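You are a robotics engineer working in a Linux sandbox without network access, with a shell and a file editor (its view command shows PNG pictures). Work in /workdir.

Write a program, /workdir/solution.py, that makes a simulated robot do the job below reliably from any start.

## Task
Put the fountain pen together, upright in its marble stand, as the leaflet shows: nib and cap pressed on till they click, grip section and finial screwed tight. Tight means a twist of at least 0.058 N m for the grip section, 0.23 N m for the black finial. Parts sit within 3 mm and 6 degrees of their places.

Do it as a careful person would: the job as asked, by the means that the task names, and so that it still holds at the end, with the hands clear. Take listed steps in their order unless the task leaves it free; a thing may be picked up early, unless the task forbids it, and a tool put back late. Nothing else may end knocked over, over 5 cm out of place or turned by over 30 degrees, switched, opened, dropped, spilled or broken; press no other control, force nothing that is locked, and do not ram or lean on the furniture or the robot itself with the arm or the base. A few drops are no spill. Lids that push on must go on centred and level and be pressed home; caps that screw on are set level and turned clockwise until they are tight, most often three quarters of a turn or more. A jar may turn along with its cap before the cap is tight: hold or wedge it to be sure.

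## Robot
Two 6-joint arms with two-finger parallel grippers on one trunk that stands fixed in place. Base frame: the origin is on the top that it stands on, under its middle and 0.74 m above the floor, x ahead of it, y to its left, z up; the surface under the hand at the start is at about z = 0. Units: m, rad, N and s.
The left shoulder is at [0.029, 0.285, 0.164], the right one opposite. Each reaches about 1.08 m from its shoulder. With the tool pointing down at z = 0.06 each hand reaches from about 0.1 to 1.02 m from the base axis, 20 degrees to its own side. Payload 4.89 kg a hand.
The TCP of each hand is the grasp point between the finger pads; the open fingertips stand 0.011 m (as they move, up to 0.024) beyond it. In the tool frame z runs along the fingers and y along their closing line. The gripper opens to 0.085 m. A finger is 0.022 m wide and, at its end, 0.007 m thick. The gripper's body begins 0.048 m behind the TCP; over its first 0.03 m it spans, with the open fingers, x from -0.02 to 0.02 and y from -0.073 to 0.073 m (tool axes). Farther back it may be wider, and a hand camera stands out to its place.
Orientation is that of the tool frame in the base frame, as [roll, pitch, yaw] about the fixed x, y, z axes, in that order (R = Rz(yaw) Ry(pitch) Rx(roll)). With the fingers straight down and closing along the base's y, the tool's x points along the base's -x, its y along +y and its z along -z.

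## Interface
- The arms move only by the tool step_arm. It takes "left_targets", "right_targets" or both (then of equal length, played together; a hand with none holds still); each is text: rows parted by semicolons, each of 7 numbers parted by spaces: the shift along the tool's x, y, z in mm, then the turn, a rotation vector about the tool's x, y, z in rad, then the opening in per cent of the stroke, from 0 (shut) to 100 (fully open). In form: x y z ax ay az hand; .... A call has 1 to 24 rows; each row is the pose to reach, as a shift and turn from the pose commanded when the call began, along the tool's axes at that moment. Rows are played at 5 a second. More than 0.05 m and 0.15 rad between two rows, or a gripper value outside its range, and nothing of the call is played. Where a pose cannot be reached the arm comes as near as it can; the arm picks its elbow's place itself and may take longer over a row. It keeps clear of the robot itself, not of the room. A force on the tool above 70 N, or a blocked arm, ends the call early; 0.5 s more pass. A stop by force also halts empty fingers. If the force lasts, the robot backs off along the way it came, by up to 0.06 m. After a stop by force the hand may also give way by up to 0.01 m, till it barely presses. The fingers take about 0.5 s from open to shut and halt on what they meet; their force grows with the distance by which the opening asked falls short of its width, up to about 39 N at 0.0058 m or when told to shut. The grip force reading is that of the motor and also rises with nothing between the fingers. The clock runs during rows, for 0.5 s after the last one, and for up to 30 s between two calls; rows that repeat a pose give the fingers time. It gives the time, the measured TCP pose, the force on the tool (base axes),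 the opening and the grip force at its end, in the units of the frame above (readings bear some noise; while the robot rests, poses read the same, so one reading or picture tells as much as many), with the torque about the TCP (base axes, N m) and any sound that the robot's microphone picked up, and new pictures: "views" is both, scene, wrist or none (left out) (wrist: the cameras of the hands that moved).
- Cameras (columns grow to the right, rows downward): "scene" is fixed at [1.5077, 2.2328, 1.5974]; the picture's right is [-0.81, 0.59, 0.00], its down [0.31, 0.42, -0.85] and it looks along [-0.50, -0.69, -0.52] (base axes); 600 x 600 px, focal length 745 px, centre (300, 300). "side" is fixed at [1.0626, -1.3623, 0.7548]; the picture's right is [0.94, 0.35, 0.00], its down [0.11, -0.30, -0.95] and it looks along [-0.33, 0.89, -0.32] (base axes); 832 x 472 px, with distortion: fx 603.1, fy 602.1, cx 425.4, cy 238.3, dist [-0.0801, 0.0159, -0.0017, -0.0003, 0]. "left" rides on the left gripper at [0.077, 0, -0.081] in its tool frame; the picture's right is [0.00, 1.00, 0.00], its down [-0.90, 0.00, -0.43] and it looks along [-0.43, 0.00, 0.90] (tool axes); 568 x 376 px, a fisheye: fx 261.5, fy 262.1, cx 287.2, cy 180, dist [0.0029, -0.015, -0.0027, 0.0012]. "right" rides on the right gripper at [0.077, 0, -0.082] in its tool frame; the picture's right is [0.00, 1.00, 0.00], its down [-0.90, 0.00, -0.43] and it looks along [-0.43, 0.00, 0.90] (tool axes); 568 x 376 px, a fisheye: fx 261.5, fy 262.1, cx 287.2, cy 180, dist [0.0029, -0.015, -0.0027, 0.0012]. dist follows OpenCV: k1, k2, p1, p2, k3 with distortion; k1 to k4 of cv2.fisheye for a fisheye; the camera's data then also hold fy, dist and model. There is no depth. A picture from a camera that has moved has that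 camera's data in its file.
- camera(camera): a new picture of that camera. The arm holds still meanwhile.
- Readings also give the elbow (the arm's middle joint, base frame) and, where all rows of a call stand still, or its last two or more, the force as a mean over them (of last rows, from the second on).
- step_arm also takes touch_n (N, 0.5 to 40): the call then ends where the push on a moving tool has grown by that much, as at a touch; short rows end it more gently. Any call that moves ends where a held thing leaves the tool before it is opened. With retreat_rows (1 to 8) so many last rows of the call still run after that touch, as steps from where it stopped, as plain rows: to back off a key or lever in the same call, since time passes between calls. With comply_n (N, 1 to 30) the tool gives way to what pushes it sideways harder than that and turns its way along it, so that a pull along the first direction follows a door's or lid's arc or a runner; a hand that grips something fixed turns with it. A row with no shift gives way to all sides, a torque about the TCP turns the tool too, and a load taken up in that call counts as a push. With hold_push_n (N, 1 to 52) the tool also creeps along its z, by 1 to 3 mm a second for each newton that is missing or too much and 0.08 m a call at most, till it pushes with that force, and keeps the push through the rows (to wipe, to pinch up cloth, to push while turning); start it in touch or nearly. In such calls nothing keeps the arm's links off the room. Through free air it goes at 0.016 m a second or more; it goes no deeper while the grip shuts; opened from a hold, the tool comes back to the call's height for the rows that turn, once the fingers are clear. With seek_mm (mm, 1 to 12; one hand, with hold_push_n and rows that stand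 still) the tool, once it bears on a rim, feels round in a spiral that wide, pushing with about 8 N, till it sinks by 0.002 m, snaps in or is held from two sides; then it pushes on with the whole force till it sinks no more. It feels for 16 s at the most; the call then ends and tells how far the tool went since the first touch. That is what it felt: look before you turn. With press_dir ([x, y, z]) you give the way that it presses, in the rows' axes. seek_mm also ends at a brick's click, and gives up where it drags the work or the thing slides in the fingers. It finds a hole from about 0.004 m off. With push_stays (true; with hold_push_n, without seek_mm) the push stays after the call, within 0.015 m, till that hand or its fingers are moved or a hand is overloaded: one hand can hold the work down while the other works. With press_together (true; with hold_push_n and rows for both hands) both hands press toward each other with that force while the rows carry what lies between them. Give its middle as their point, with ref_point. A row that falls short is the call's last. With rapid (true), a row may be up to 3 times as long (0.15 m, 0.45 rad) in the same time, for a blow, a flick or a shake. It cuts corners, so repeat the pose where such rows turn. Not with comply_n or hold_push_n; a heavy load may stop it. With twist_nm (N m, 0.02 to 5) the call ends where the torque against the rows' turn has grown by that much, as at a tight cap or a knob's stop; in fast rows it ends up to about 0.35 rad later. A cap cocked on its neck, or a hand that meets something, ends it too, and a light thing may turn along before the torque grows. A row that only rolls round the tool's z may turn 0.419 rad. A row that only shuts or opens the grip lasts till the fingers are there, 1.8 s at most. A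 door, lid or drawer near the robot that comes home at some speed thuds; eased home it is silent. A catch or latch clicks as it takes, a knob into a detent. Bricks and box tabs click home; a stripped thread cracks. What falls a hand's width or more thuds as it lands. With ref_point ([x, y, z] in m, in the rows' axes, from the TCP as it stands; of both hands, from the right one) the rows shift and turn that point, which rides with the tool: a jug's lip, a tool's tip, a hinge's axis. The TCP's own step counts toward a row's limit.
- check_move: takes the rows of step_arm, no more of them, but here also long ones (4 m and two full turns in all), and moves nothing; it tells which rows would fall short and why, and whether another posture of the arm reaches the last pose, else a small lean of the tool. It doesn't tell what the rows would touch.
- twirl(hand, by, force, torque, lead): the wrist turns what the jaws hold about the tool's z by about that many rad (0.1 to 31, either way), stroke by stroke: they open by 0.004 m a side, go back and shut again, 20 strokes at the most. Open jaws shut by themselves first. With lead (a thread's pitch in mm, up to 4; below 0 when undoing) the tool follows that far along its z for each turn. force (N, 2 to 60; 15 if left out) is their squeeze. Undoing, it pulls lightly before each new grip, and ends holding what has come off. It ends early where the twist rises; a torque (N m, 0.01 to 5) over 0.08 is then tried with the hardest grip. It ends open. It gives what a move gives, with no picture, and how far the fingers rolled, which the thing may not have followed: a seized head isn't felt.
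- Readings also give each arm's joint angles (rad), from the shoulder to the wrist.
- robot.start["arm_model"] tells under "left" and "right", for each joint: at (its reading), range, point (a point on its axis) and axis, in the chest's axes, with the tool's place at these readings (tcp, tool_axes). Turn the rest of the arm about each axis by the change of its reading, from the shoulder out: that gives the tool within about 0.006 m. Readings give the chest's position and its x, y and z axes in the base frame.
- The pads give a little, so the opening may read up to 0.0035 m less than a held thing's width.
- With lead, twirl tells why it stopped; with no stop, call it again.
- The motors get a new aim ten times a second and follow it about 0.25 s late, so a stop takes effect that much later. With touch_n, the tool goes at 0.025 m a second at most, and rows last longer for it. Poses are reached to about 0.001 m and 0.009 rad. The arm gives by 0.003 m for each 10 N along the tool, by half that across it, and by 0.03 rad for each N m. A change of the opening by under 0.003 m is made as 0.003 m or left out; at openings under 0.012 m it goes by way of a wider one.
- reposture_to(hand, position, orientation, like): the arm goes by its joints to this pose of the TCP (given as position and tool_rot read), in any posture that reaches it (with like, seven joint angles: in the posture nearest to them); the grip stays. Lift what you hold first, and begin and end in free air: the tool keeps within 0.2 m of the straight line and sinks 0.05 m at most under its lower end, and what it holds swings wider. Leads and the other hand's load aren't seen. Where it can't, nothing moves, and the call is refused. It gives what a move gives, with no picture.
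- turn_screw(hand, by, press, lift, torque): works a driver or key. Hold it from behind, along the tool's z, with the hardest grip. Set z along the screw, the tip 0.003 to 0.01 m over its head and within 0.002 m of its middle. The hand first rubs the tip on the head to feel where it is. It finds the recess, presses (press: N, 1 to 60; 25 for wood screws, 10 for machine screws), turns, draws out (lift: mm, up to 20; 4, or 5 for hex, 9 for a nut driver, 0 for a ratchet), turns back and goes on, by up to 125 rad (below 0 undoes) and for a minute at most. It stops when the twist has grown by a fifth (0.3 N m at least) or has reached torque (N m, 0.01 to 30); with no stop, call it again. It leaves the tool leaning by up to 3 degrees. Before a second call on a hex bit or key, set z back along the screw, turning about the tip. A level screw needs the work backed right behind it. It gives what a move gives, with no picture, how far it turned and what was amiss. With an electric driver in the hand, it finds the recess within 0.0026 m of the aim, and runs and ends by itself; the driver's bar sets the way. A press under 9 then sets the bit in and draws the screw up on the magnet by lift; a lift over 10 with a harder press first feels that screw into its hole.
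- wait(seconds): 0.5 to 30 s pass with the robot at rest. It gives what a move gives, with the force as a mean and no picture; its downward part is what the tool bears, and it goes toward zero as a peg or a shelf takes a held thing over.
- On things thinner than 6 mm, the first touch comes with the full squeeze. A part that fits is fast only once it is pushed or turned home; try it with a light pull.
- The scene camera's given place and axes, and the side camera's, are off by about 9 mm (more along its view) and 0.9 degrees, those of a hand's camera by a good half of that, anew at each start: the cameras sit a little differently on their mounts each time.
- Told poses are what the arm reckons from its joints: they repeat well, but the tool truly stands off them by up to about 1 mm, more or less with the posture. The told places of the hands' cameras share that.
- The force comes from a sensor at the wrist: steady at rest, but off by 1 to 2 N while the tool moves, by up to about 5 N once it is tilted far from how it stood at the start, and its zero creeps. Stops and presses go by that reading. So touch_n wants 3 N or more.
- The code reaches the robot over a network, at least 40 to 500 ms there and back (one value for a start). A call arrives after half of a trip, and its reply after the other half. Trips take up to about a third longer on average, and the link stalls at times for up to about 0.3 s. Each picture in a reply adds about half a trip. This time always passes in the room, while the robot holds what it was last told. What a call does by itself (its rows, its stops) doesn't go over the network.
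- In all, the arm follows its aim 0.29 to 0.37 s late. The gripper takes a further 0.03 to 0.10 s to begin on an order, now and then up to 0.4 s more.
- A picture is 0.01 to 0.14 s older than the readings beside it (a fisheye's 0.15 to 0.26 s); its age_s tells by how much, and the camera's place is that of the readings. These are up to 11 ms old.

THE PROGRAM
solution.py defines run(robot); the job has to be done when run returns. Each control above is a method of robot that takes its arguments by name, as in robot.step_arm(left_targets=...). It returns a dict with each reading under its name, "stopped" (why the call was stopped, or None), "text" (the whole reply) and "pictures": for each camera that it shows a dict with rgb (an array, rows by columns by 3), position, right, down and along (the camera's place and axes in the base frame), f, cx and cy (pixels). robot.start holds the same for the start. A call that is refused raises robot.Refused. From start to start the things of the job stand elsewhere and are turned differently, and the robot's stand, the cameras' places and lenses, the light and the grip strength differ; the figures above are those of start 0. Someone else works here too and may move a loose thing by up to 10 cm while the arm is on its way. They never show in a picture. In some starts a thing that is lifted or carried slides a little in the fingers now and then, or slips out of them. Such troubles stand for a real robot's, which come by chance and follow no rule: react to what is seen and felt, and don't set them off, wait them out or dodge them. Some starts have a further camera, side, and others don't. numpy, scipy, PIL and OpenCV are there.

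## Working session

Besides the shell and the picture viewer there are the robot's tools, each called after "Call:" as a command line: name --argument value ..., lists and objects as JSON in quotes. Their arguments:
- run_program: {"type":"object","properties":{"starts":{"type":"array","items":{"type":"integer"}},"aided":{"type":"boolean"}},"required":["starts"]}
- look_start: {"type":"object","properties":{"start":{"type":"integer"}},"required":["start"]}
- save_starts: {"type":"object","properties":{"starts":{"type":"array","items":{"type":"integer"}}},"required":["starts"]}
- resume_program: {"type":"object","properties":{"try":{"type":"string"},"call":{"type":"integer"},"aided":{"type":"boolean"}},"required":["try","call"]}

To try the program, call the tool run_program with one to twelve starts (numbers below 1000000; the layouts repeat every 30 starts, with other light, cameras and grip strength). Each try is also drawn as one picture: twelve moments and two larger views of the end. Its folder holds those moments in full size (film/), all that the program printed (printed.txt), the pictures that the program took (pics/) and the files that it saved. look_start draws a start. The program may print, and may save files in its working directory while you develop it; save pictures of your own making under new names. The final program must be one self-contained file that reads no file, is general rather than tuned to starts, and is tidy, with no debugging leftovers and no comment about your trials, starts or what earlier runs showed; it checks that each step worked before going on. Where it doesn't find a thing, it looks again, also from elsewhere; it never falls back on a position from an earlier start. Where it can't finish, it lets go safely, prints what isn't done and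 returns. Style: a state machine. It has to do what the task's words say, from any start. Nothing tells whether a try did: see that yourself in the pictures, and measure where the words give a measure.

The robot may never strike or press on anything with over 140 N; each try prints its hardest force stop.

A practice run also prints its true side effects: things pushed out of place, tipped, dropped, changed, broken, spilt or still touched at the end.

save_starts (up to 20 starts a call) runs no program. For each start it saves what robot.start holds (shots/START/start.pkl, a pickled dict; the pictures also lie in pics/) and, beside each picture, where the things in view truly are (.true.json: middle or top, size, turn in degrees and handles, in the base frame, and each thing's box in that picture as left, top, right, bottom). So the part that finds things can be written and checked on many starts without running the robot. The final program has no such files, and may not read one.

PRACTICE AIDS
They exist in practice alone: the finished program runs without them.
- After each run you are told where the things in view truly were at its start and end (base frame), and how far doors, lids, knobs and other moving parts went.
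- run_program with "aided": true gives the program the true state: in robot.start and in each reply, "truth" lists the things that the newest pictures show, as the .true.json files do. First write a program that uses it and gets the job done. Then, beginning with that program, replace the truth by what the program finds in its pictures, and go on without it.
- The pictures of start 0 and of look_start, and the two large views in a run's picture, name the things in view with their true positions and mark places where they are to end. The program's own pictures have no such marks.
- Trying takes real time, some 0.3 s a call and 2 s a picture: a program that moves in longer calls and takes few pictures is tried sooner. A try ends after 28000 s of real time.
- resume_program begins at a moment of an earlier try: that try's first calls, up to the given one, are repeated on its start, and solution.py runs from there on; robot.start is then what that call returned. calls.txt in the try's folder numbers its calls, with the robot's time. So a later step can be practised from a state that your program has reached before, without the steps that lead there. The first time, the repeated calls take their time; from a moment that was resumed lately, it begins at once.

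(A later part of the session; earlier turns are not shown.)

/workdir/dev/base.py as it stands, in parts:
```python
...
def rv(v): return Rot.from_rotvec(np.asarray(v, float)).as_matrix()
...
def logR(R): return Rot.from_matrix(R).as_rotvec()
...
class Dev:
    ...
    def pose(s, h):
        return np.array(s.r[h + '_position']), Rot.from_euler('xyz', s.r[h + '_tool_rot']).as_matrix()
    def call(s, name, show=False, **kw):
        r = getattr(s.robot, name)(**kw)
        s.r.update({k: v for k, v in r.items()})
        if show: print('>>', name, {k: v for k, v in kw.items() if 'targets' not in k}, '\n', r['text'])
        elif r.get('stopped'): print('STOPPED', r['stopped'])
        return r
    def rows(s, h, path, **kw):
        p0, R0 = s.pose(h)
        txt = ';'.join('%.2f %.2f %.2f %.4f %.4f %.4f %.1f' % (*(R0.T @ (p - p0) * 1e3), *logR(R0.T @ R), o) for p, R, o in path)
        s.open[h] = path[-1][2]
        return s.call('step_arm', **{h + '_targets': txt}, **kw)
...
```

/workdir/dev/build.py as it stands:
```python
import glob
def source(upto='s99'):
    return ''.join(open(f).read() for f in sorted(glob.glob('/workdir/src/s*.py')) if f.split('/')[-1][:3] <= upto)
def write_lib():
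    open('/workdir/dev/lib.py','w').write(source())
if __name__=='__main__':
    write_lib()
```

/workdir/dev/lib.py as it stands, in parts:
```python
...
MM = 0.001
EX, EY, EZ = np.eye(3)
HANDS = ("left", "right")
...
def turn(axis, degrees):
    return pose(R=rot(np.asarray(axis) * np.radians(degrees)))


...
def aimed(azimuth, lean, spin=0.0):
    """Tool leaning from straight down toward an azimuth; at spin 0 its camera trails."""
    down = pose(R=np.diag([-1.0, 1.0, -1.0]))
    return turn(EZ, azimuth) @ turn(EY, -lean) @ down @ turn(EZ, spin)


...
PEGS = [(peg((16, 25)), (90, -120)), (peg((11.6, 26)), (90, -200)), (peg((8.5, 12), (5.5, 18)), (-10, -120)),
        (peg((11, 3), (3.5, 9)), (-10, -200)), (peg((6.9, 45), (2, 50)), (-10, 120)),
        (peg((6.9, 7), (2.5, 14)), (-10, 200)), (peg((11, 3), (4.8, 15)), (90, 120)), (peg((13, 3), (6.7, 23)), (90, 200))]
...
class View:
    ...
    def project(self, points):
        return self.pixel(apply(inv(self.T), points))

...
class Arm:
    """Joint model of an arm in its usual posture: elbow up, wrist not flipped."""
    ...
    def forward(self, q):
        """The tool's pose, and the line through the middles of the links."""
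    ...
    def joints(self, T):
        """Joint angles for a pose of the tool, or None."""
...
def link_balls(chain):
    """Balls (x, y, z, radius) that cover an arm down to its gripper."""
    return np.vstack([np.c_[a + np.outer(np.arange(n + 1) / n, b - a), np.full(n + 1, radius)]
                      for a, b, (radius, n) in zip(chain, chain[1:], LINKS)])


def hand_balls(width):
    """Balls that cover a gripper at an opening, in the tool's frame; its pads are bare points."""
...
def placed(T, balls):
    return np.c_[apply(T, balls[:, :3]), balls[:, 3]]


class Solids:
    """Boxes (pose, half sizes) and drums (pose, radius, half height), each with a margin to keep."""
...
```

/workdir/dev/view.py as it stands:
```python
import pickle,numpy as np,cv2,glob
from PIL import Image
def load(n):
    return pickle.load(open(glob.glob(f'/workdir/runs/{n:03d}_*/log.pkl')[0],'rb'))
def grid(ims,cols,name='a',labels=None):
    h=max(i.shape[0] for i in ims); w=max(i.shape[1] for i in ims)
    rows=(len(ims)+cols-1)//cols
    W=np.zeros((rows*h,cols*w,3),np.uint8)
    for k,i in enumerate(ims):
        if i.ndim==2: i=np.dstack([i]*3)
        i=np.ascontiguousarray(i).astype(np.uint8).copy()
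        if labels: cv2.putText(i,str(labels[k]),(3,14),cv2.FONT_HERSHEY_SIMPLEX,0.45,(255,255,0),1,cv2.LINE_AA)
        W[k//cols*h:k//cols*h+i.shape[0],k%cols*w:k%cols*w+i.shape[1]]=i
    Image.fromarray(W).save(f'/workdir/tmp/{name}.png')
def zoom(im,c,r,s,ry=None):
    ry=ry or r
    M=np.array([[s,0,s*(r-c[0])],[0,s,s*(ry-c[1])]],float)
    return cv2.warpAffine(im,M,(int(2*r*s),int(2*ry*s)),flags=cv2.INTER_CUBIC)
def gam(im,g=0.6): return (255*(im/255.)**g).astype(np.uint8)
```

```bash
cd /workdir && cat > solution.py <<'EOF'
import sys; sys.path.insert(0,'/workdir/dev')
from base import *
def run(robot):
    d = Dev(robot)
    print(robot.start['arm_model']['left']['range'], robot.start['arm_model']['right']['range'])
    h='left'
    p,R=d.pose(h)
    C=np.eye(4); C[:3,:3]=R; C[:3,3]=p
    def step(rows,tag='',**kw):
        nonlocal C
        txt=';'.join('%.3f %.3f %.3f %.5f %.5f %.5f 100'%tuple(r) for r in rows)
        r=d.call('step_arm',left_targets=txt,**kw)
        D=np.eye(4); D[:3,3]=np.array(rows[-1][:3])*1e-3; D[:3,:3]=rv(rows[-1][3:]); C=C@D
        p,R=d.pose(h)
        print(tag,np.round(rows[-1],3),'err mm',np.round((p-C[:3,3])*1e3,2),'mrad',np.round(logR(R@C[:3,:3].T)*1e3,1),'p',np.round(p*1e3,1),'t',r['clock'],r['left_contact_force'],r.get('stopped') or '')
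    step([[0,0,30*k,0,0,0] for k in range(1,5)],'down')
    step([[0]*6]*3,'still')
    for ax in range(3):
        for s,n in ((0.2,6),(-0.2,8),(0.6,3),(-0.6,3)):
            for i in range(n):
                v=[0]*6; v[ax]=s; step([v],'ax%d'%ax)
    for i in range(5): step([[0,0,0,0.004,0,0]],'rx')
    for i in range(5): step([[0,0,0,-0.004,0,0]],'rx')
    for i in range(4): step([[0,0,1*k,0,0,0] for k in range(1,4)],'slowdown')
    for i in range(2): step([[0,0,-3*k,0,0,0] for k in range(1,4)],'up')
    for i in range(4): step([[0,0,3,0,0,0]],'touchdown',touch_n=4)
    step([[0,0,0,0,0,0.1*k] for k in range(1,10)],'spin')
    step([[0]*6]*3,'still')
    step([[0,0,0,0,-0.1*k,0] for k in range(1,6)],'lean')
    step([[0]*6]*3,'still')
    step([[0]*6]*10,'still')
EOF
```

```text
(no output)
```

Call:
run_program --starts '[0]' --aided true

```text
start 0: the program ran to its end; ended at 90 s after 87 calls; force stops 0; side effects: none; picture: runs/007_start0/film.png
truly, at the start (base frame, m): pen barrel middle [0.595, -0.12, 0.053], turned 90.0 degrees; ink cartridge middle [0.595, -0.2, 0.05], turned 90.0 degrees; gold band middle [0.495, -0.12, 0.024], turned 90.0 degrees; pocket clip middle [0.532, -0.096, 0.018], turned 49.0 degrees; grip section middle [0.581, 0.011, 0.016], turned 90.0 degrees; gold nib middle [0.428, 0.156, 0.014], turned 37.0 degrees; teal pen cap middle [0.525, 0.235, 0.019], turned 142.0 degrees; black finial middle [0.622, 0.122, 0.018], turned -46.0 degrees; marble pen stand middle [0.505, 0.0, 0.035], turned 90.0 degrees; fountain pen board middle [0.515, 0.0, 0.03], turned 90.0 degrees; fountain pen leaflet middle [0.239, 0.0, 0.133], turned 90.0 degrees
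truly, at the end (base frame, m): pen barrel middle [0.595, -0.12, 0.053], turned 90.0 degrees; ink cartridge middle [0.595, -0.2, 0.05], turned 90.0 degrees; gold band middle [0.495, -0.12, 0.024], turned 90.0 degrees; pocket clip middle [0.532, -0.096, 0.018], turned 49.0 degrees; grip section middle [0.581, 0.011, 0.016], turned 90.0 degrees; gold nib middle [0.428, 0.156, 0.014], turned 37.0 degrees; teal pen cap middle [0.525, 0.235, 0.019], turned 142.0 degrees; black finial middle [0.622, 0.122, 0.018], turned -46.0 degrees; marble pen stand middle [0.505, 0.0, 0.035], turned 90.0 degrees; fountain pen board middle [0.515, 0.0, 0.03], turned 90.0 degrees; fountain pen leaflet middle [0.239, 0.0, 0.133], turned 90.0 degrees
0.4, 0.1, -0.3] 
rx [ 0.     0.     0.    -0.004  0.     0.   ] err mm [ 0.6   0.45 -0.3 ] mrad [-4.  -4.  -0.2] p [534.4 174.6 187.5] t 65.0 [-0.3, 0.2, -0.1] 
rx [ 0.     0.     0.    -0.004  0.     0.   ] err mm [-0.3   0.75 -0.3 ] mrad [-2.  4.  0.] p [533.5 174.9 187.5] t 65.9 [-0.4, 0.1, -0.4] 
rx [ 0.     0.     0.    -0.004  0.     0.   ] err mm [-0.4   0.55 -0.4 ] mrad [-0. -0.  0.] p [533.4 174.7 187.4] t 66.8 [-0.2, 0.1, -0.5] 
rx [ 0.     0.     0.    -0.004  0.     0.   ] err mm [-0.4   0.65 -0.4 ] mrad [-4. -2. -0.] p [533.4 174.8 187.4] t 67.8 [-0.3, 0.2, -0.5] 
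rx [ 0.     0.     0.    -0.004  0.     0.   ] err mm [-0.4   0.35 -0.4 ] mrad [3.2 0.  0. ] p [533.4 174.5 187.4] t 68.7 [0.0, -0.3, 0.0] 
slowdown [0 0 3 0 0 0] err mm [-0.2   0.45  0.7 ] mrad [ 0. -0.  0.] p [533.6 174.6 185.5] t 70.1 [0.1, 0.0, 0.0] 
slowdown [0 0 3 0 0 0] err mm [-0.3   0.65  0.3 ] mrad [ 0. -0.  0.] p [533.5 174.8 182.1] t 71.4 [0.0, 0.2, 0.3] 
slowdown [0 0 3 0 0 0] err mm [-0.2   0.45  0.1 ] mrad [ 0. -0.  0.] p [533.6 174.6 178.9] t 72.8 [0.0, 0.2, 0.1] 
slowdown [0 0 3 0 0 0] err mm [-0.1   0.35 -0.1 ] mrad [ 0. -0.  0.] p [533.7 174.5 175.7] t 74.1 [-0.4, -0.2, -0.1] 
up [ 0  0 -9  0  0  0] err mm [-0.2   0.45 -0.7 ] mrad [ 0. -0.  0.] p [533.6 174.6 184.1] t 75.5 [-0.3, 0.3, -0.7] 
up [ 0  0 -9  0  0  0] err mm [-0.2   0.35  0.2 ] mrad [ 0. -0.  0.] p [533.6 174.5 194. ] t 76.8 [-0.1, -0.2, -0.9] 
touchdown [0 0 3 0 0 0] err mm [-0.2   0.45  0.1 ] mrad [ 0. -0.  0.] p [533.6 174.6 190.9] t 77.8 [-0.1, 0.1, -0.2] 
touchdown [0 0 3 0 0 0] err mm [-0.2   0.15 -0.1 ] mrad [ 0. -0.  0.] p [533.6 174.3 187.7] t 78.7 [-0.2, 0.1, -0.4] 
touchdown [0 0 3 0 0 0] err mm [-0.1   0.35 -0.1 ] mrad [ 0. -0.  0.] p [533.7 174.5 184.7] t 79.6 [-0.3, 0.0, 0.0] 
touchdown [0 0 3 0 0 0] err mm [-0.    0.45  0.1 ] mrad [ 0. -0.  0.] p [533.8 174.6 181.9] t 80.6 [-0.6, 0.2, 0.0] 
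spin [0.  0.  0.  0.  0.  0.9] err mm [-0.1   0.35  0.  ] mrad [-0.8  0.5  2.8] p [533.7 174.5 181.8] t 83.1 [-0.1, 0.3, 0.0] 
still [0 0 0 0 0 0] err mm [-0.1   0.35  0.  ] mrad [-0.  -0.5  3.8] p [533.7 174.5 181.8] t 84.5 [-0.1, 0.5, 0.0] 
lean [ 0.   0.   0.   0.  -0.5  0. ] err mm [-0.5   0.65  0.4 ] mrad [ 3.9 -0.6  2.5] p [533.3 174.8 182.2] t 86.2 [0.1, -0.5, 0.1] 
still [0 0 0 0 0 0] err mm [-0.5   0.45  0.1 ] mrad [ 3.9 -0.6  2.5] p [533.3 174.6 181.9] t 87.5 [0.1, -0.7, 0.2] 
still [0 0 0 0 0 0] err mm [-0.5   0.45  0.1 ] mrad [ 3.9 -0.6  2.5] p [533.3 174.6 181.9] t 90.3 [0.1, -0.6, 0.2]
```

```bash
cd /workdir && head -64 runs/007_start0/printed.txt | cut -c1-150 | sed 's/  */ /g'
```

```text
[[-2.96706, 2.96706], [-1.65806, 1.95477], [0.0, 0.0], [0.03491, 2.86234], [-1.15192, 4.76475], [-2.96706, 2.96706], [-3.05433, 3.05433]] [[-2.96706, 
down [ 0 0 120 0 0 0] err mm [0.1 0.25 0.2 ] mrad [-0. 2. 0.] p [533.5 174.8 187.6] t 1.6 [-0.2, 0.2, 0.1] 
still [0 0 0 0 0 0] err mm [0.1 0.25 0.5 ] mrad [0. 0. 0.] p [533.5 174.8 187.9] t 2.9 [0.0, 0.4, 0.1] 
ax0 [0.2 0. 0. 0. 0. 0. ] err mm [0.3 0.25 0.5 ] mrad [0. 0. 0.] p [533.5 174.8 187.9] t 3.8 [-0.2, 0.5, 0.3] 
ax0 [0.2 0. 0. 0. 0. 0. ] err mm [0.5 0.25 0.5 ] mrad [0. 0. 0.] p [533.5 174.8 187.9] t 4.8 [-0.1, 0.4, 0.4] 
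ax0 [0.2 0. 0. 0. 0. 0. ] err mm [0.7 0.25 0.5 ] mrad [0. 0. 0.] p [533.5 174.8 187.9] t 5.7 [-0.1, 0.3, 0.1] 
ax0 [0.2 0. 0. 0. 0. 0. ] err mm [0.9 0.25 0.5 ] mrad [0. 0. 0.] p [533.5 174.8 187.9] t 6.7 [0.0, 0.1, 0.3] 
ax0 [0.2 0. 0. 0. 0. 0. ] err mm [-0.1 0.25 0.3 ] mrad [0. 0. 0.] p [532.3 174.8 187.7] t 7.6 [0.0, 0.2, 0.3] 
ax0 [0.2 0. 0. 0. 0. 0. ] err mm [0.2 0.35 0.2 ] mrad [0. 0. 0.] p [532.4 174.9 187.6] t 8.5 [-0.1, 0.3, 0.3] 
ax0 [-0.2 0. 0. 0. 0. 0. ] err mm [0. 0.35 0.2 ] mrad [0. 0. 0.] p [532.4 174.9 187.6] t 9.5 [0.1, 0.4, 0.4] 
ax0 [-0.2 0. 0. 0. 0. 0. ] err mm [-0.2 0.35 0.3 ] mrad [0. 0. 0.] p [532.4 174.9 187.7] t 10.4 [0.0, 0.3, 0.3] 
ax0 [-0.2 0. 0. 0. 0. 0. ] err mm [-0.4 0.35 0.3 ] mrad [0. 0. 0.] p [532.4 174.9 187.7] t 11.3 [0.0, 0.2, 0.4] 
ax0 [-0.2 0. 0. 0. 0. 0. ] err mm [-0.6 0.35 0.3 ] mrad [0. 0. 0.] p [532.4 174.9 187.7] t 12.3 [0.0, 0.4, 0.2] 
ax0 [-0.2 0. 0. 0. 0. 0. ] err mm [-0.1 0.35 0.1 ] mrad [0. 0. 0.] p [533.1 174.9 187.5] t 13.2 [-0.2, 0.1, -0.1] 
ax0 [-0.2 0. 0. 0. 0. 0. ] err mm [-0.4 0.25 0.2 ] mrad [0. 0. 0.] p [533. 174.8 187.6] t 14.2 [-0.4, 0.4, 0.0] 
ax0 [-0.2 0. 0. 0. 0. 0. ] err mm [-0.6 0.25 0.2 ] mrad [0. 0. 0.] p [533. 174.8 187.6] t 15.1 [-0.2, 0.4, 0.1] 
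ax0 [-0.2 0. 0. 0. 0. 0. ] err mm [-0.8 0.25 0.2 ] mrad [0. 0. 0.] p [533. 174.8 187.6] t 16.1 [-0.5, 0.3, 0.0] 
ax0 [0.6 0. 0. 0. 0. 0. ] err mm [-0.2 0.25 0.2 ] mrad [0. 0. 0.] p [533. 174.8 187.6] t 17.1 [-0.2, 0.2, 0.0] 
ax0 [0.6 0. 0. 0. 0. 0. ] err mm [0.4 0.25 0.2 ] mrad [0. 0. 0.] p [533. 174.8 187.6] t 18.0 [-0.2, 0.3, -0.1] 
ax0 [0.6 0. 0. 0. 0. 0. ] err mm [-0.2 0.05 0.1 ] mrad [0. 0. 0.] p [531.8 174.6 187.5] t 18.9 [0.1, 0.3, 0.1] 
ax0 [-0.6 0. 0. 0. 0. 0. ] err mm [ 0.3 0.45 -0. ] mrad [0. 0. 0.] p [532.9 175. 187.4] t 19.9 [-0.1, -0.1, -0.2] 
ax0 [-0.6 0. 0. 0. 0. 0. ] err mm [-0.5 0.25 0.1 ] mrad [0. 0. 0.] p [532.7 174.8 187.5] t 20.8 [-0.1, -0.1, -0.2] 
ax0 [-0.6 0. 0. 0. 0. 0. ] err mm [ 0.1 0.55 -0. ] mrad [0. 0. 0.] p [533.9 175.1 187.4] t 21.8 [-0.1, -0.1, -0.6] 
ax1 [0. 0.2 0. 0. 0. 0. ] err mm [ 0.1 0.35 -0.1 ] mrad [0. 0. 0.] p [533.9 175.1 187.3] t 22.7 [-0.4, 0.0, -0.5] 
ax1 [0. 0.2 0. 0. 0. 0. ] err mm [ 0.1 0.15 -0. ] mrad [0. 0. 0.] p [533.9 175.1 187.4] t 23.6 [-0.3, -0.1, -0.2] 
ax1 [0. 0.2 0. 0. 0. 0. ] err mm [ 0.1 -0.05 -0. ] mrad [0. 0. 0.] p [533.9 175.1 187.4] t 24.6 [-0.2, 0.1, -0.3] 
ax1 [0. 0.2 0. 0. 0. 0. ] err mm [ 0.1 -0.35 -0.1 ] mrad [0. 0. 0.] p [533.9 175. 187.3] t 25.5 [-0.1, -0.2, -0.4] 
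ax1 [0. 0.2 0. 0. 0. 0. ] err mm [ 0. 0.75 -0. ] mrad [0. 0. 0.] p [533.8 176.3 187.4] t 26.5 [-0.1, 0.0, -0.2] 
ax1 [0. 0.2 0. 0. 0. 0. ] err mm [ 0. 0.35 -0.1 ] mrad [0. 0. 0.] p [533.8 176.1 187.3] t 27.4 [-0.2, 0.2, 0.2] 
ax1 [ 0. -0.2 0. 0. 0. 0. ] err mm [ 0. 0.55 -0.1 ] mrad [0. 0. 0.] p [533.8 176.1 187.3] t 28.3 [-0.2, 0.1, -0.2] 
ax1 [ 0. -0.2 0. 0. 0. 0. ] err mm [ 0. 0.75 -0.1 ] mrad [0. 0. 0.] p [533.8 176.1 187.3] t 29.3 [-0.1, 0.1, -0.1] 
ax1 [ 0. -0.2 0. 0. 0. 0. ] err mm [ 0. 0.95 -0.1 ] mrad [0. 0. 0.] p [533.8 176.1 187.3] t 30.2 [-0.3, 0.1, -0.2] 
ax1 [ 0. -0.2 0. 0. 0. 0. ] err mm [ 0. 1.15 -0.1 ] mrad [0. 0. 0.] p [533.8 176.1 187.3] t 31.2 [-0.1, 0.0, 0.0] 
ax1 [ 0. -0.2 0. 0. 0. 0. ] err mm [-0.5 0.25 -0. ] mrad [0. 0. 0.] p [533.3 175. 187.4] t 32.1 [0.2, 0.3, -0.3] 
ax1 [ 0. -0.2 0. 0. 0. 0. ] err mm [ 0.4 0.05 -0.2 ] mrad [0. 0. 0.] p [534.2 174.6 187.2] t 33.0 [-0.1, 0.2, -0.2] 
ax1 [ 0. -0.2 0. 0. 0. 0. ] err mm [ 0.2 0.45 -0.1 ] mrad [0. 0. 0.] p [534. 174.8 187.3] t 34.0 [-0.1, 0.2, -0.2] 
ax1 [ 0. -0.2 0. 0. 0. 0. ] err mm [ 0.2 0.65 -0.2 ] mrad [0. 0. 0.] p [534. 174.8 187.2] t 34.9 [-0.3, 0.1, -0.2] 
ax1 [0. 0.6 0. 0. 0. 0. ] err mm [ 0.2 0.05 -0.2 ] mrad [0. 0. 0.] p [534. 174.8 187.2] t 35.9 [-0.3, 0.2, -0.4] 
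ax1 [0. 0.6 0. 0. 0. 0. ] err mm [-0.1 0.75 -0.1 ] mrad [0. 0. 0.] p [533.7 176.1 187.3] t 36.8 [-0.1, 0.2, -0.1] 
ax1 [0. 0.6 0. 0. 0. 0. ] err mm [-0.1 0.15 -0.1 ] mrad [0. 0. 0.] p [533.7 176.1 187.3] t 37.8 [-0.3, 0.3, -0.3] 
ax1 [ 0. -0.6 0. 0. 0. 0. ] err mm [-0.1 0.75 -0.1 ] mrad [0. 0. 0.] p [533.7 176.1 187.3] t 38.7 [-0.3, 0.1, -0.1] 
ax1 [ 0. -0.6 0. 0. 0. 0. ] err mm [ 0. 0.05 -0.2 ] mrad [0. 0. 0.] p [533.8 174.8 187.2] t 39.6 [-0.2, 0.4, -0.5] 
ax1 [ 0. -0.6 0. 0. 0. 0. ] err mm [-0. 0.65 -0.3 ] mrad [0. 0. 0.] p [533.8 174.8 187.1] t 40.6 [-0.4, 0.3, -0.3] 
ax2 [0. 0. 0.2 0. 0. 0. ] err mm [-0. 0.65 -0.1 ] mrad [0. 0. 0.] p [533.8 174.8 187.1] t 41.5 [-0.3, 0.4, -0.5] 
ax2 [0. 0. 0.2 0. 0. 0. ] err mm [-0. 0.65 0.1 ] mrad [0. 0. 0.] p [533.8 174.8 187.1] t 42.5 [-0.2, 0.2, -0.3] 
ax2 [0. 0. 0.2 0. 0. 0. ] err mm [-0. 0.65 0.3 ] mrad [0. 0. 0.] p [533.8 174.8 187.1] t 43.4 [-0.3, 0.2, -0.5] 
ax2 [0. 0. 0.2 0. 0. 0. ] err mm [-0. 0.65 0.5 ] mrad [0. 0. 0.] p [533.8 174.8 187.1] t 44.3 [-0.1, 0.3, -0.5] 
ax2 [0. 0. 0.2 0. 0. 0. ] err mm [-0.1 0.55 -0.5 ] mrad [0. 0. 0.] p [533.7 174.7 185.9] t 45.2 [-0.1, 0.6, -0.2] 
ax2 [0. 0. 0.2 0. 0. 0. ] err mm [-0.1 0.55 -0.3 ] mrad [0. 0. 0.] p [533.7 174.7 185.9] t 46.2 [0.0, 0.8, -0.3] 
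ax2 [ 0. 0. -0.2 0. 0. 0. ] err mm [-0.1 0.55 -0.5 ] mrad [0. 0. 0.] p [533.7 174.7 185.9] t 47.1 [0.1, 0.6, -0.3] 
ax2 [ 0. 0. -0.2 0. 0. 0. ] err mm [-0.1 0.55 -0.7 ] mrad [0. 0. 0.] p [533.7 174.7 185.9] t 48.1 [0.0, 0.6, -0.2] 
ax2 [ 0. 0. -0.2 0. 0. 0. ] err mm [-0. 0.55 0.4 ] mrad [0. 0. 0.] p [533.8 174.7 187.2] t 49.0 [0.0, 0.4, -0.1] 
ax2 [ 0. 0. -0.2 0. 0. 0. ] err mm [-0. 0.55 0.2 ] mrad [0. 0. 0.] p [533.8 174.7 187.2] t 50.0 [0.1, 0.5, -0.3] 
ax2 [ 0. 0. -0.2 0. 0. 0. ] err mm [-0. 0.55 0. ] mrad [0. 0. 0.] p [533.8 174.7 187.2] t 50.9 [0.0, 0.3, -0.2] 
ax2 [ 0. 0. -0.2 0. 0. 0. ] err mm [-0. 0.55 -0.2 ] mrad [0. 0. 0.] p [533.8 174.7 187.2] t 51.8 [0.0, 0.3, -0.1] 
ax2 [ 0. 0. -0.2 0. 0. 0. ] err mm [-0. 0.65 0.3 ] mrad [0. 0. 0.] p [533.8 174.8 187.9] t 52.8 [0.1, 0.2, -0.3] 
ax2 [ 0. 0. -0.2 0. 0. 0. ] err mm [-0. 0.65 0.1 ] mrad [0. 0. 0.] p [533.8 174.8 187.9] t 53.7 [-0.1, 0.3, -0.5] 
ax2 [0. 0. 0.6 0. 0. 0. ] err mm [-0.2 0.45 -0.1 ] mrad [0. 0. 0.] p [533.6 174.6 187.1] t 54.6 [-0.2, 0.4, -0.5] 
ax2 [0. 0. 0.6 0. 0. 0. ] err mm [-0.2 0.45 0.5 ] mrad [0. 0. 0.] p [533.6 174.6 187.1] t 55.6 [-0.3, 0.2, -0.3] 
ax2 [0. 0. 0.6 0. 0. 0. ] err mm [-0.2 0.25 0. ] mrad [0. 0. 0.] p [533.6 174.4 186. ] t 56.5 [-0.2, 0.3, -0.5] 
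ax2 [ 0. 0. -0.6 0. 0. 0. ] err mm [-0. 0.55 0.2 ] mrad [0. 0. 0.] p [533.8 174.7 186.8] t 57.5 [-0.5, 0.3, -0.6] 
ax2 [ 0. 0. -0.6 0. 0. 0. ] err mm [-0. 0.55 -0.4 ] mrad [0. 0. 0.] p [533.8 174.7 186.8] t 58.4 [-0.4, 0.0, -0.5] 
ax2 [ 0. 0. -0.6 0. 0. 0. ] err mm [-0.1 0.25 0.3 ] mrad [0. 0. 0.] p [533.7 174.4 188.1] t 59.4 [0.1, 0.2, -0.6] 
rx [0. 0. 0. 0.004 0. 0. ] err mm [-0.1 0.25 0.3 ] mrad [4. 0. 0.] p [533.7 174.4 188.1] t 60.3 [-0.1, 0.4, -0.6] 
```

```bash
cd /workdir
cat > dev/f1.py <<'EOF'
from vdev import *
st=pickle.load(open('/workdir/shots/0/start.pkl','rb'))
A={h:Arm(st,h) for h in HANDS}
def solids(B):
    boxes=[(B@pose([0,0,-0.05]),(0.7,1.2,0.05),0.0),(B@pose([0,0,0.011]),(0.04,0.05,0.011),0.0),
           (B@pose([-0.168,0,-0.009])@turn(EY,-30)@pose([0,0,0.153]),(0.002,0.21,0.153),0.0),
           (B@pose([-0.4,0.93,0.1]),(0.6,0.3,0.11),0.0)]
    drums=[(B@pose([x*MM,y*MM,s.bounds[1,2]/2]),s.bounds[1,0],s.bounds[1,2]/2,0.0) for s,(x,y) in PEGS]
    return Solids(boxes,drums)
HB=hand_balls(0.03)
def room(h,T,S):
    q=A[h].joints(T)
    if q is None: return None
    _,ch=A[h].forward(q)
    return min(S.room(link_balls(ch)[5:]),S.room(placed(T,HB)))
if __name__=='__main__':
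  for sx in (0.455,0.505):
    for sy in (0.1,0.05,0,-0.05,-0.1):
        B=pose([sx,sy,0.009]); S=solids(B)
        print('stand',sx,sy,'left arm; azimuth',' '.join('%4d'%a for a in range(-180,180,20)))
        for z,lean,spin in ((0.08,60,180),(0.08,75,180),(0.08,90,180),(0.15,45,0),(0.15,80,0),(0.15,80,180),(0.15,90,180)):
            out=[]
            for az in range(-180,180,20):
                r=room('left',pose([sx,sy,z])@aimed(az,lean,spin)@pose([0,0,-0.018]),S)
                out.append('   .' if r is None else '   x' if r<0 else '%4d'%(r*1e3))
            print('   z %.2f lean %2d spin %3d        '%(z,lean,spin),' '.join(out))
EOF
cd dev && python f1.py
```

```text
stand 0.455 0.1 left arm; azimuth -180 -160 -140 -120 -100  -80  -60  -40  -20    0   20   40   60   80  100  120  140  160
   z 0.08 lean 60 spin 180            x    x    x    x    x    x    x    x    .    x    x    x   36   36   28    2    x    x
   z 0.08 lean 75 spin 180            x    x    x    x    x    .    x    .    .    x    x    .   32   14    2    x    x    x
   z 0.08 lean 90 spin 180            x    x    x    x    x    .    .    .    .    .    .    .    2    x    x    x    x    x
   z 0.15 lean 45 spin   0            3    2    6   12   19   27   38   29    8    4   21   65   92   76   55   35   19    .
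   z 0.15 lean 80 spin   0            .    .    x    x    x    .    x    .    x    x    x    .   53   38    .    .    .    .
   z 0.15 lean 80 spin 180            x    x    x    x    x    .    x    .    .    x    x    .   78   45    7    x    x    x
   z 0.15 lean 90 spin 180            x    x    x    x    x    .    .    .    .    .    .    .   60   26    x    x    x    x
stand 0.455 0.05 left arm; azimuth -180 -160 -140 -120 -100  -80  -60  -40  -20    0   20   40   60   80  100  120  140  160
   z 0.08 lean 60 spin 180            x    x    x    x    x    x    x    x    .    x    x    x   36   36   21    x    x    x
   z 0.08 lean 75 spin 180            x    x    x    x    x    .    x    .    .    x    x    .   32   14    x    x    x    x
   z 0.08 lean 90 spin 180            x    x    x    x    .    .    .    .    .    .    .    .    2    x    x    x    x    x
   z 0.15 lean 45 spin   0            4    8   15   23   32   40   52   33   12    9   28   73   93   74   51   31    .    .
   z 0.15 lean 80 spin   0            .    .    x    x    .    .    x    x    x    x    x    .   53   36    .    .    .    .
   z 0.15 lean 80 spin 180            x    x    x    x    .    .    x    .    .    x    x    .   73   36    x    x    x    x
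   z 0.15 lean 90 spin 180            x    x    x    x    .    .    .    .    .    .    .    .   55   14    x    x    x    x
stand 0.455 0 left arm; azimuth -180 -160 -140 -120 -100  -80  -60  -40  -20    0   20   40   60   80  100  120  140  160
   z 0.08 lean 60 spin 180            x    1   16   27   20   13    x    .    x    x    x    7   36   36   10    x    x    x
   z 0.08 lean 75 spin 180            x    x    6   18    .    x    x    .    .    x    x    .   32   14    x    x    x    x
   z 0.08 lean 90 spin 180            x    x    2    x    .    .    .    .    .    .    .    .    2    x    x    .    .    x
   z 0.15 lean 45 spin   0           19   30   42   53   61   69   73   38   17   14   35   82  102   75   48   26    .    .
   z 0.15 lean 80 spin   0            .    .    9   22    .    6    6    x    x    x    .    .   53   21    .    .    .    .
   z 0.15 lean 80 spin 180            x    x    9   22    .   15    6    .    .    x    .    .   67   21    x    .    .    x
   z 0.15 lean 90 spin 180            x    x    4   15    .    .    .    .    .    .    .    .   46    x    x    .    .    .
stand 0.455 -0.05 left arm; azimuth -180 -160 -140 -120 -100  -80  -60  -40  -20    0   20   40   60   80  100  120  140  160
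   z 0.08 lean 60 spin 180           15   36   36   36   20   13    5    .    x    x    x   16   36   35    x    x    x    x
   z 0.08 lean 75 spin 180            7   29   28   23    .    x    x    .    .    x    x    x   32    x    x    .    .    x
   z 0.08 lean 90 spin 180            x    2    2    x    .    .    .    .    .    .    .    .    2    x    .    .    .    .
   z 0.15 lean 45 spin   0           45   63   79   91   92   88   77   42   21   19   41   89  107   79   47   24    .   28
   z 0.15 lean 80 spin   0            .   30   48   44    .    6   10    x    x    x    .    .   53    x    .    .    .    .
   z 0.15 lean 80 spin 180            7   30   50   67    .   32    .    .    .    x    .    .   57    x    .    .    .    .
   z 0.15 lean 90 spin 180            1   27   44   54    .    .    .    .    .    .    .    .   29    x    .    .    .    .
stand 0.455 -0.1 left arm; azimuth -180 -160 -140 -120 -100  -80  -60  -40  -20    0   20   40   60   80  100  120  140  160
   z 0.08 lean 60 spin 180           36   36   36   36   20   13   11    .    x    x    x   24   36   15    x    .    .   14
   z 0.08 lean 75 spin 180           32   32   28   23    .    x    x    .    x    x    .    x   32    x    .    .    .    .
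   z 0.08 lean 90 spin 180            .    2    2    .    .    .    .    .    .    .    .    .    x    .    .    .    .    .
   z 0.15 lean 45 spin   0           71   96  107  107   92   88   82   46   25   24   47   96  107   77   36   13    .   44
   z 0.15 lean 80 spin   0            .   56   48    .    .    6   13    x    x    x    .    .   36    .    .    .    .    .
   z 0.15 lean 80 spin 180            .   66   82    .    .   29    .    .    .    x    .    .   36    .    .    .    .    .
   z 0.15 lean 90 spin 180            .   61   61    .    .    .    .    .    .    .    .    .    x    .    .    .    .    .
stand 0.505 0.1 left arm; azimuth -180 -160 -140 -120 -100  -80  -60  -40  -20    0   20   40   60   80  100  120  140  160
   z 0.08 lean 60 spin 180            x    x    0   12   20   13    x    x    .    x    x    x   36   36   36   16    x    x
   z 0.08 lean 75 spin 180            x    x    x    x    0    .    x    x    .    x    x    .   32   14   15    x    x    x
   z 0.08 lean 90 spin 180            x    x    x    x    x    .    .    .    .    .    .    .    2    x    x    x    x    x
   z 0.15 lean 45 spin   0           27   30   38   47   57   65   67   28    6    1   16   57  107  107   83   59   40    .
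   z 0.15 lean 80 spin   0            .    .    x    x   11    .    x    x    x    x    x    .   53   38   19    .    .    .
   z 0.15 lean 80 spin 180            x    x    x    x   11    .    x    .    .    .    x    .   83   67   19    x    x    x
   z 0.15 lean 90 spin 180            x    x    x    x    x    .    .    .    .    .    .    .   60   41    x    x    x    x
stand 0.505 0.05 left arm; azimuth -180 -160 -140 -120 -100  -80  -60  -40  -20    0   20   40   60   80  100  120  140  160
   z 0.08 lean 60 spin 180            x    x    6   21   20   13    x    x    .    x    x    x   36   36   36    2    x    x
   z 0.08 lean 75 spin 180            x    x    x    x    3    .    x    .    .    x    x    .   32   14    x    x    x    x
   z 0.08 lean 90 spin 180            x    x    x    x    .    .    .    .    .    .    .    .    2    x    x    .    .    .
   z 0.15 lean 45 spin   0           26   33   43   56   67   75   68   32   10    5   22   65  107  103   76   51    .    .
   z 0.15 lean 80 spin   0            .    .    x    6    .    .    x    x    x    x    x    .   53   38    .    .    .    .
   z 0.15 lean 80 spin 180            x    x    x    6    .    .    x    .    .    x    x    .   83   53    x    x    .    x
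   z 0.15 lean 90 spin 180            x    x    x    x    .    .    .    .    .    .    .    .   60   24    x    .    .    .
stand 0.505 0 left arm; azimuth -180 -160 -140 -120 -100  -80  -60  -40  -20    0   20   40   60   80  100  120  140  160
   z 0.08 lean 60 spin 180            x    4   28   36   20   13    x    .    x    x    x    x   36   36   20    x    x    x
   z 0.08 lean 75 spin 180            x    x    8   23    .    x    x    .    .    x    x    .   32   14    x    .    .    .
   z 0.08 lean 90 spin 180            .    x    x    x    .    .    .    .    .    .    .    .    2    x    .    .    .    .
   z 0.15 lean 45 spin   0           28   44   61   77   88   88   72   35   14    9   28   73  107   97   66   38    .    .
   z 0.15 lean 80 spin   0            .    .   13   37    .    6    5    x    x    x    x    .   53   31    .    .    .    .
   z 0.15 lean 80 spin 180            x    x   13   37    .   26    5    .    .    x    x    .   83   31    .    .    .    .
   z 0.15 lean 90 spin 180            .    x    1   22    .    .    .    .    .    .    .    .   60    x    .    .    .    .
stand 0.505 -0.05 left arm; azimuth -180 -160 -140 -120 -100  -80  -60  -40  -20    0   20   40   60   80  100  120  140  160
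   z 0.08 lean 60 spin 180            x   31   36   36   20   13    2    .    x    x    x    3   36   36    x    .    .    x
   z 0.08 lean 75 spin 180            x   16   28   23    .    x    x    .    .    x    x    .   32    x    .    .    .    .
   z 0.08 lean 90 spin 180            .    2    2    x    .    .    .    .    .    .    .    .    2    .    .    .    .    .
   z 0.15 lean 45 spin   0           40   66   89  106   92   88   75   39   17   14   34   80  107   91   50   16    .    .
   z 0.15 lean 80 spin   0            .    .   47   44    .    6    9    x    x    x    .    .   53    x    .    .    .    .
   z 0.15 lean 80 spin 180            .   17   47   68    .   34    9    .    .    x    .    .   76    x    .    .    .    .
   z 0.15 lean 90 spin 180            .   13   37   54    .    .    .    .    .    .    .    .   36    .    .    .    .    .
stand 0.505 -0.1 left arm; azimuth -180 -160 -140 -120 -100  -80  -60  -40  -20    0   20   40   60   80  100  120  140  160
   z 0.08 lean 60 spin 180           23   36   36   36   20   13    8    .    x    x    x   11   36   14    .    .    .    .
   z 0.08 lean 75 spin 180            .   32   28   23    .    x    x    .    .    x    x    x   32    .    .    .    .    .
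   z 0.08 lean 90 spin 180            .    2    2    .    .    .    .    .    .    .    .    .    x    .    .    .    .    .
   z 0.15 lean 45 spin   0           53   90  107  107   92   88   79   43   21   18   39   87  107   76   18    .    .   10
   z 0.15 lean 80 spin   0            .   48   48   44    .    6   12    x    x    x    .    .   38    .    .    .    .    .
   z 0.15 lean 80 spin 180            .   48   81   68    .   29    .    .    .    x    .    .   38    .    .    .    .    .
   z 0.15 lean 90 spin 180            .   40   61    .    .    .    .    .    .    .    .    .    x    .    .    .    .    .
```

```bash
cd /workdir/dev && cat > c10.py <<'EOF'
from vdev import *
V=[v for v in pickle.load(open('/workdir/tmp/V5.pkl','rb')) if v.tag=='nib']
ims=[gam(zoom(v.rgb.astype(np.uint8),v.project(np.array([0.428,0.156,0.014])),62,3.5,45),0.6) for v in V]
grid(ims,3,'a')
import glob
print(glob.glob('/workdir/runs/00[45]*/pics/*.png')[:5]); print([l['tag'] for l in load(4)],[l['tag'] for l in load(5)])
EOF
python c10.py
```

```text
['/workdir/runs/004_start0/pics/014_left.png', '/workdir/runs/004_start0/pics/025_left.png', '/workdir/runs/004_start0/pics/000_scene.png', '/workdir/runs/004_start0/pics/028_left.png', '/workdir/runs/004_start0/pics/000_left.png']
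['leaf', 'leaf', 'leaf', 'leaf', 'leaf', 'leaf', 'leaf', 'leaf', 'leaf', 'leaf', 'leaf', 'leaf'] ['g', 'g', 'g', 'g', 'g', 'g', 'g', 'o', 'own', 'o', 'own', 'o', 'own', 'o', 'own', 'o', 'own', 'o', 'own', 'o', 'own', 'nib', 'nib', 'nib', 'cap', 'cap', 'cap', 'fin', 'fin']
```

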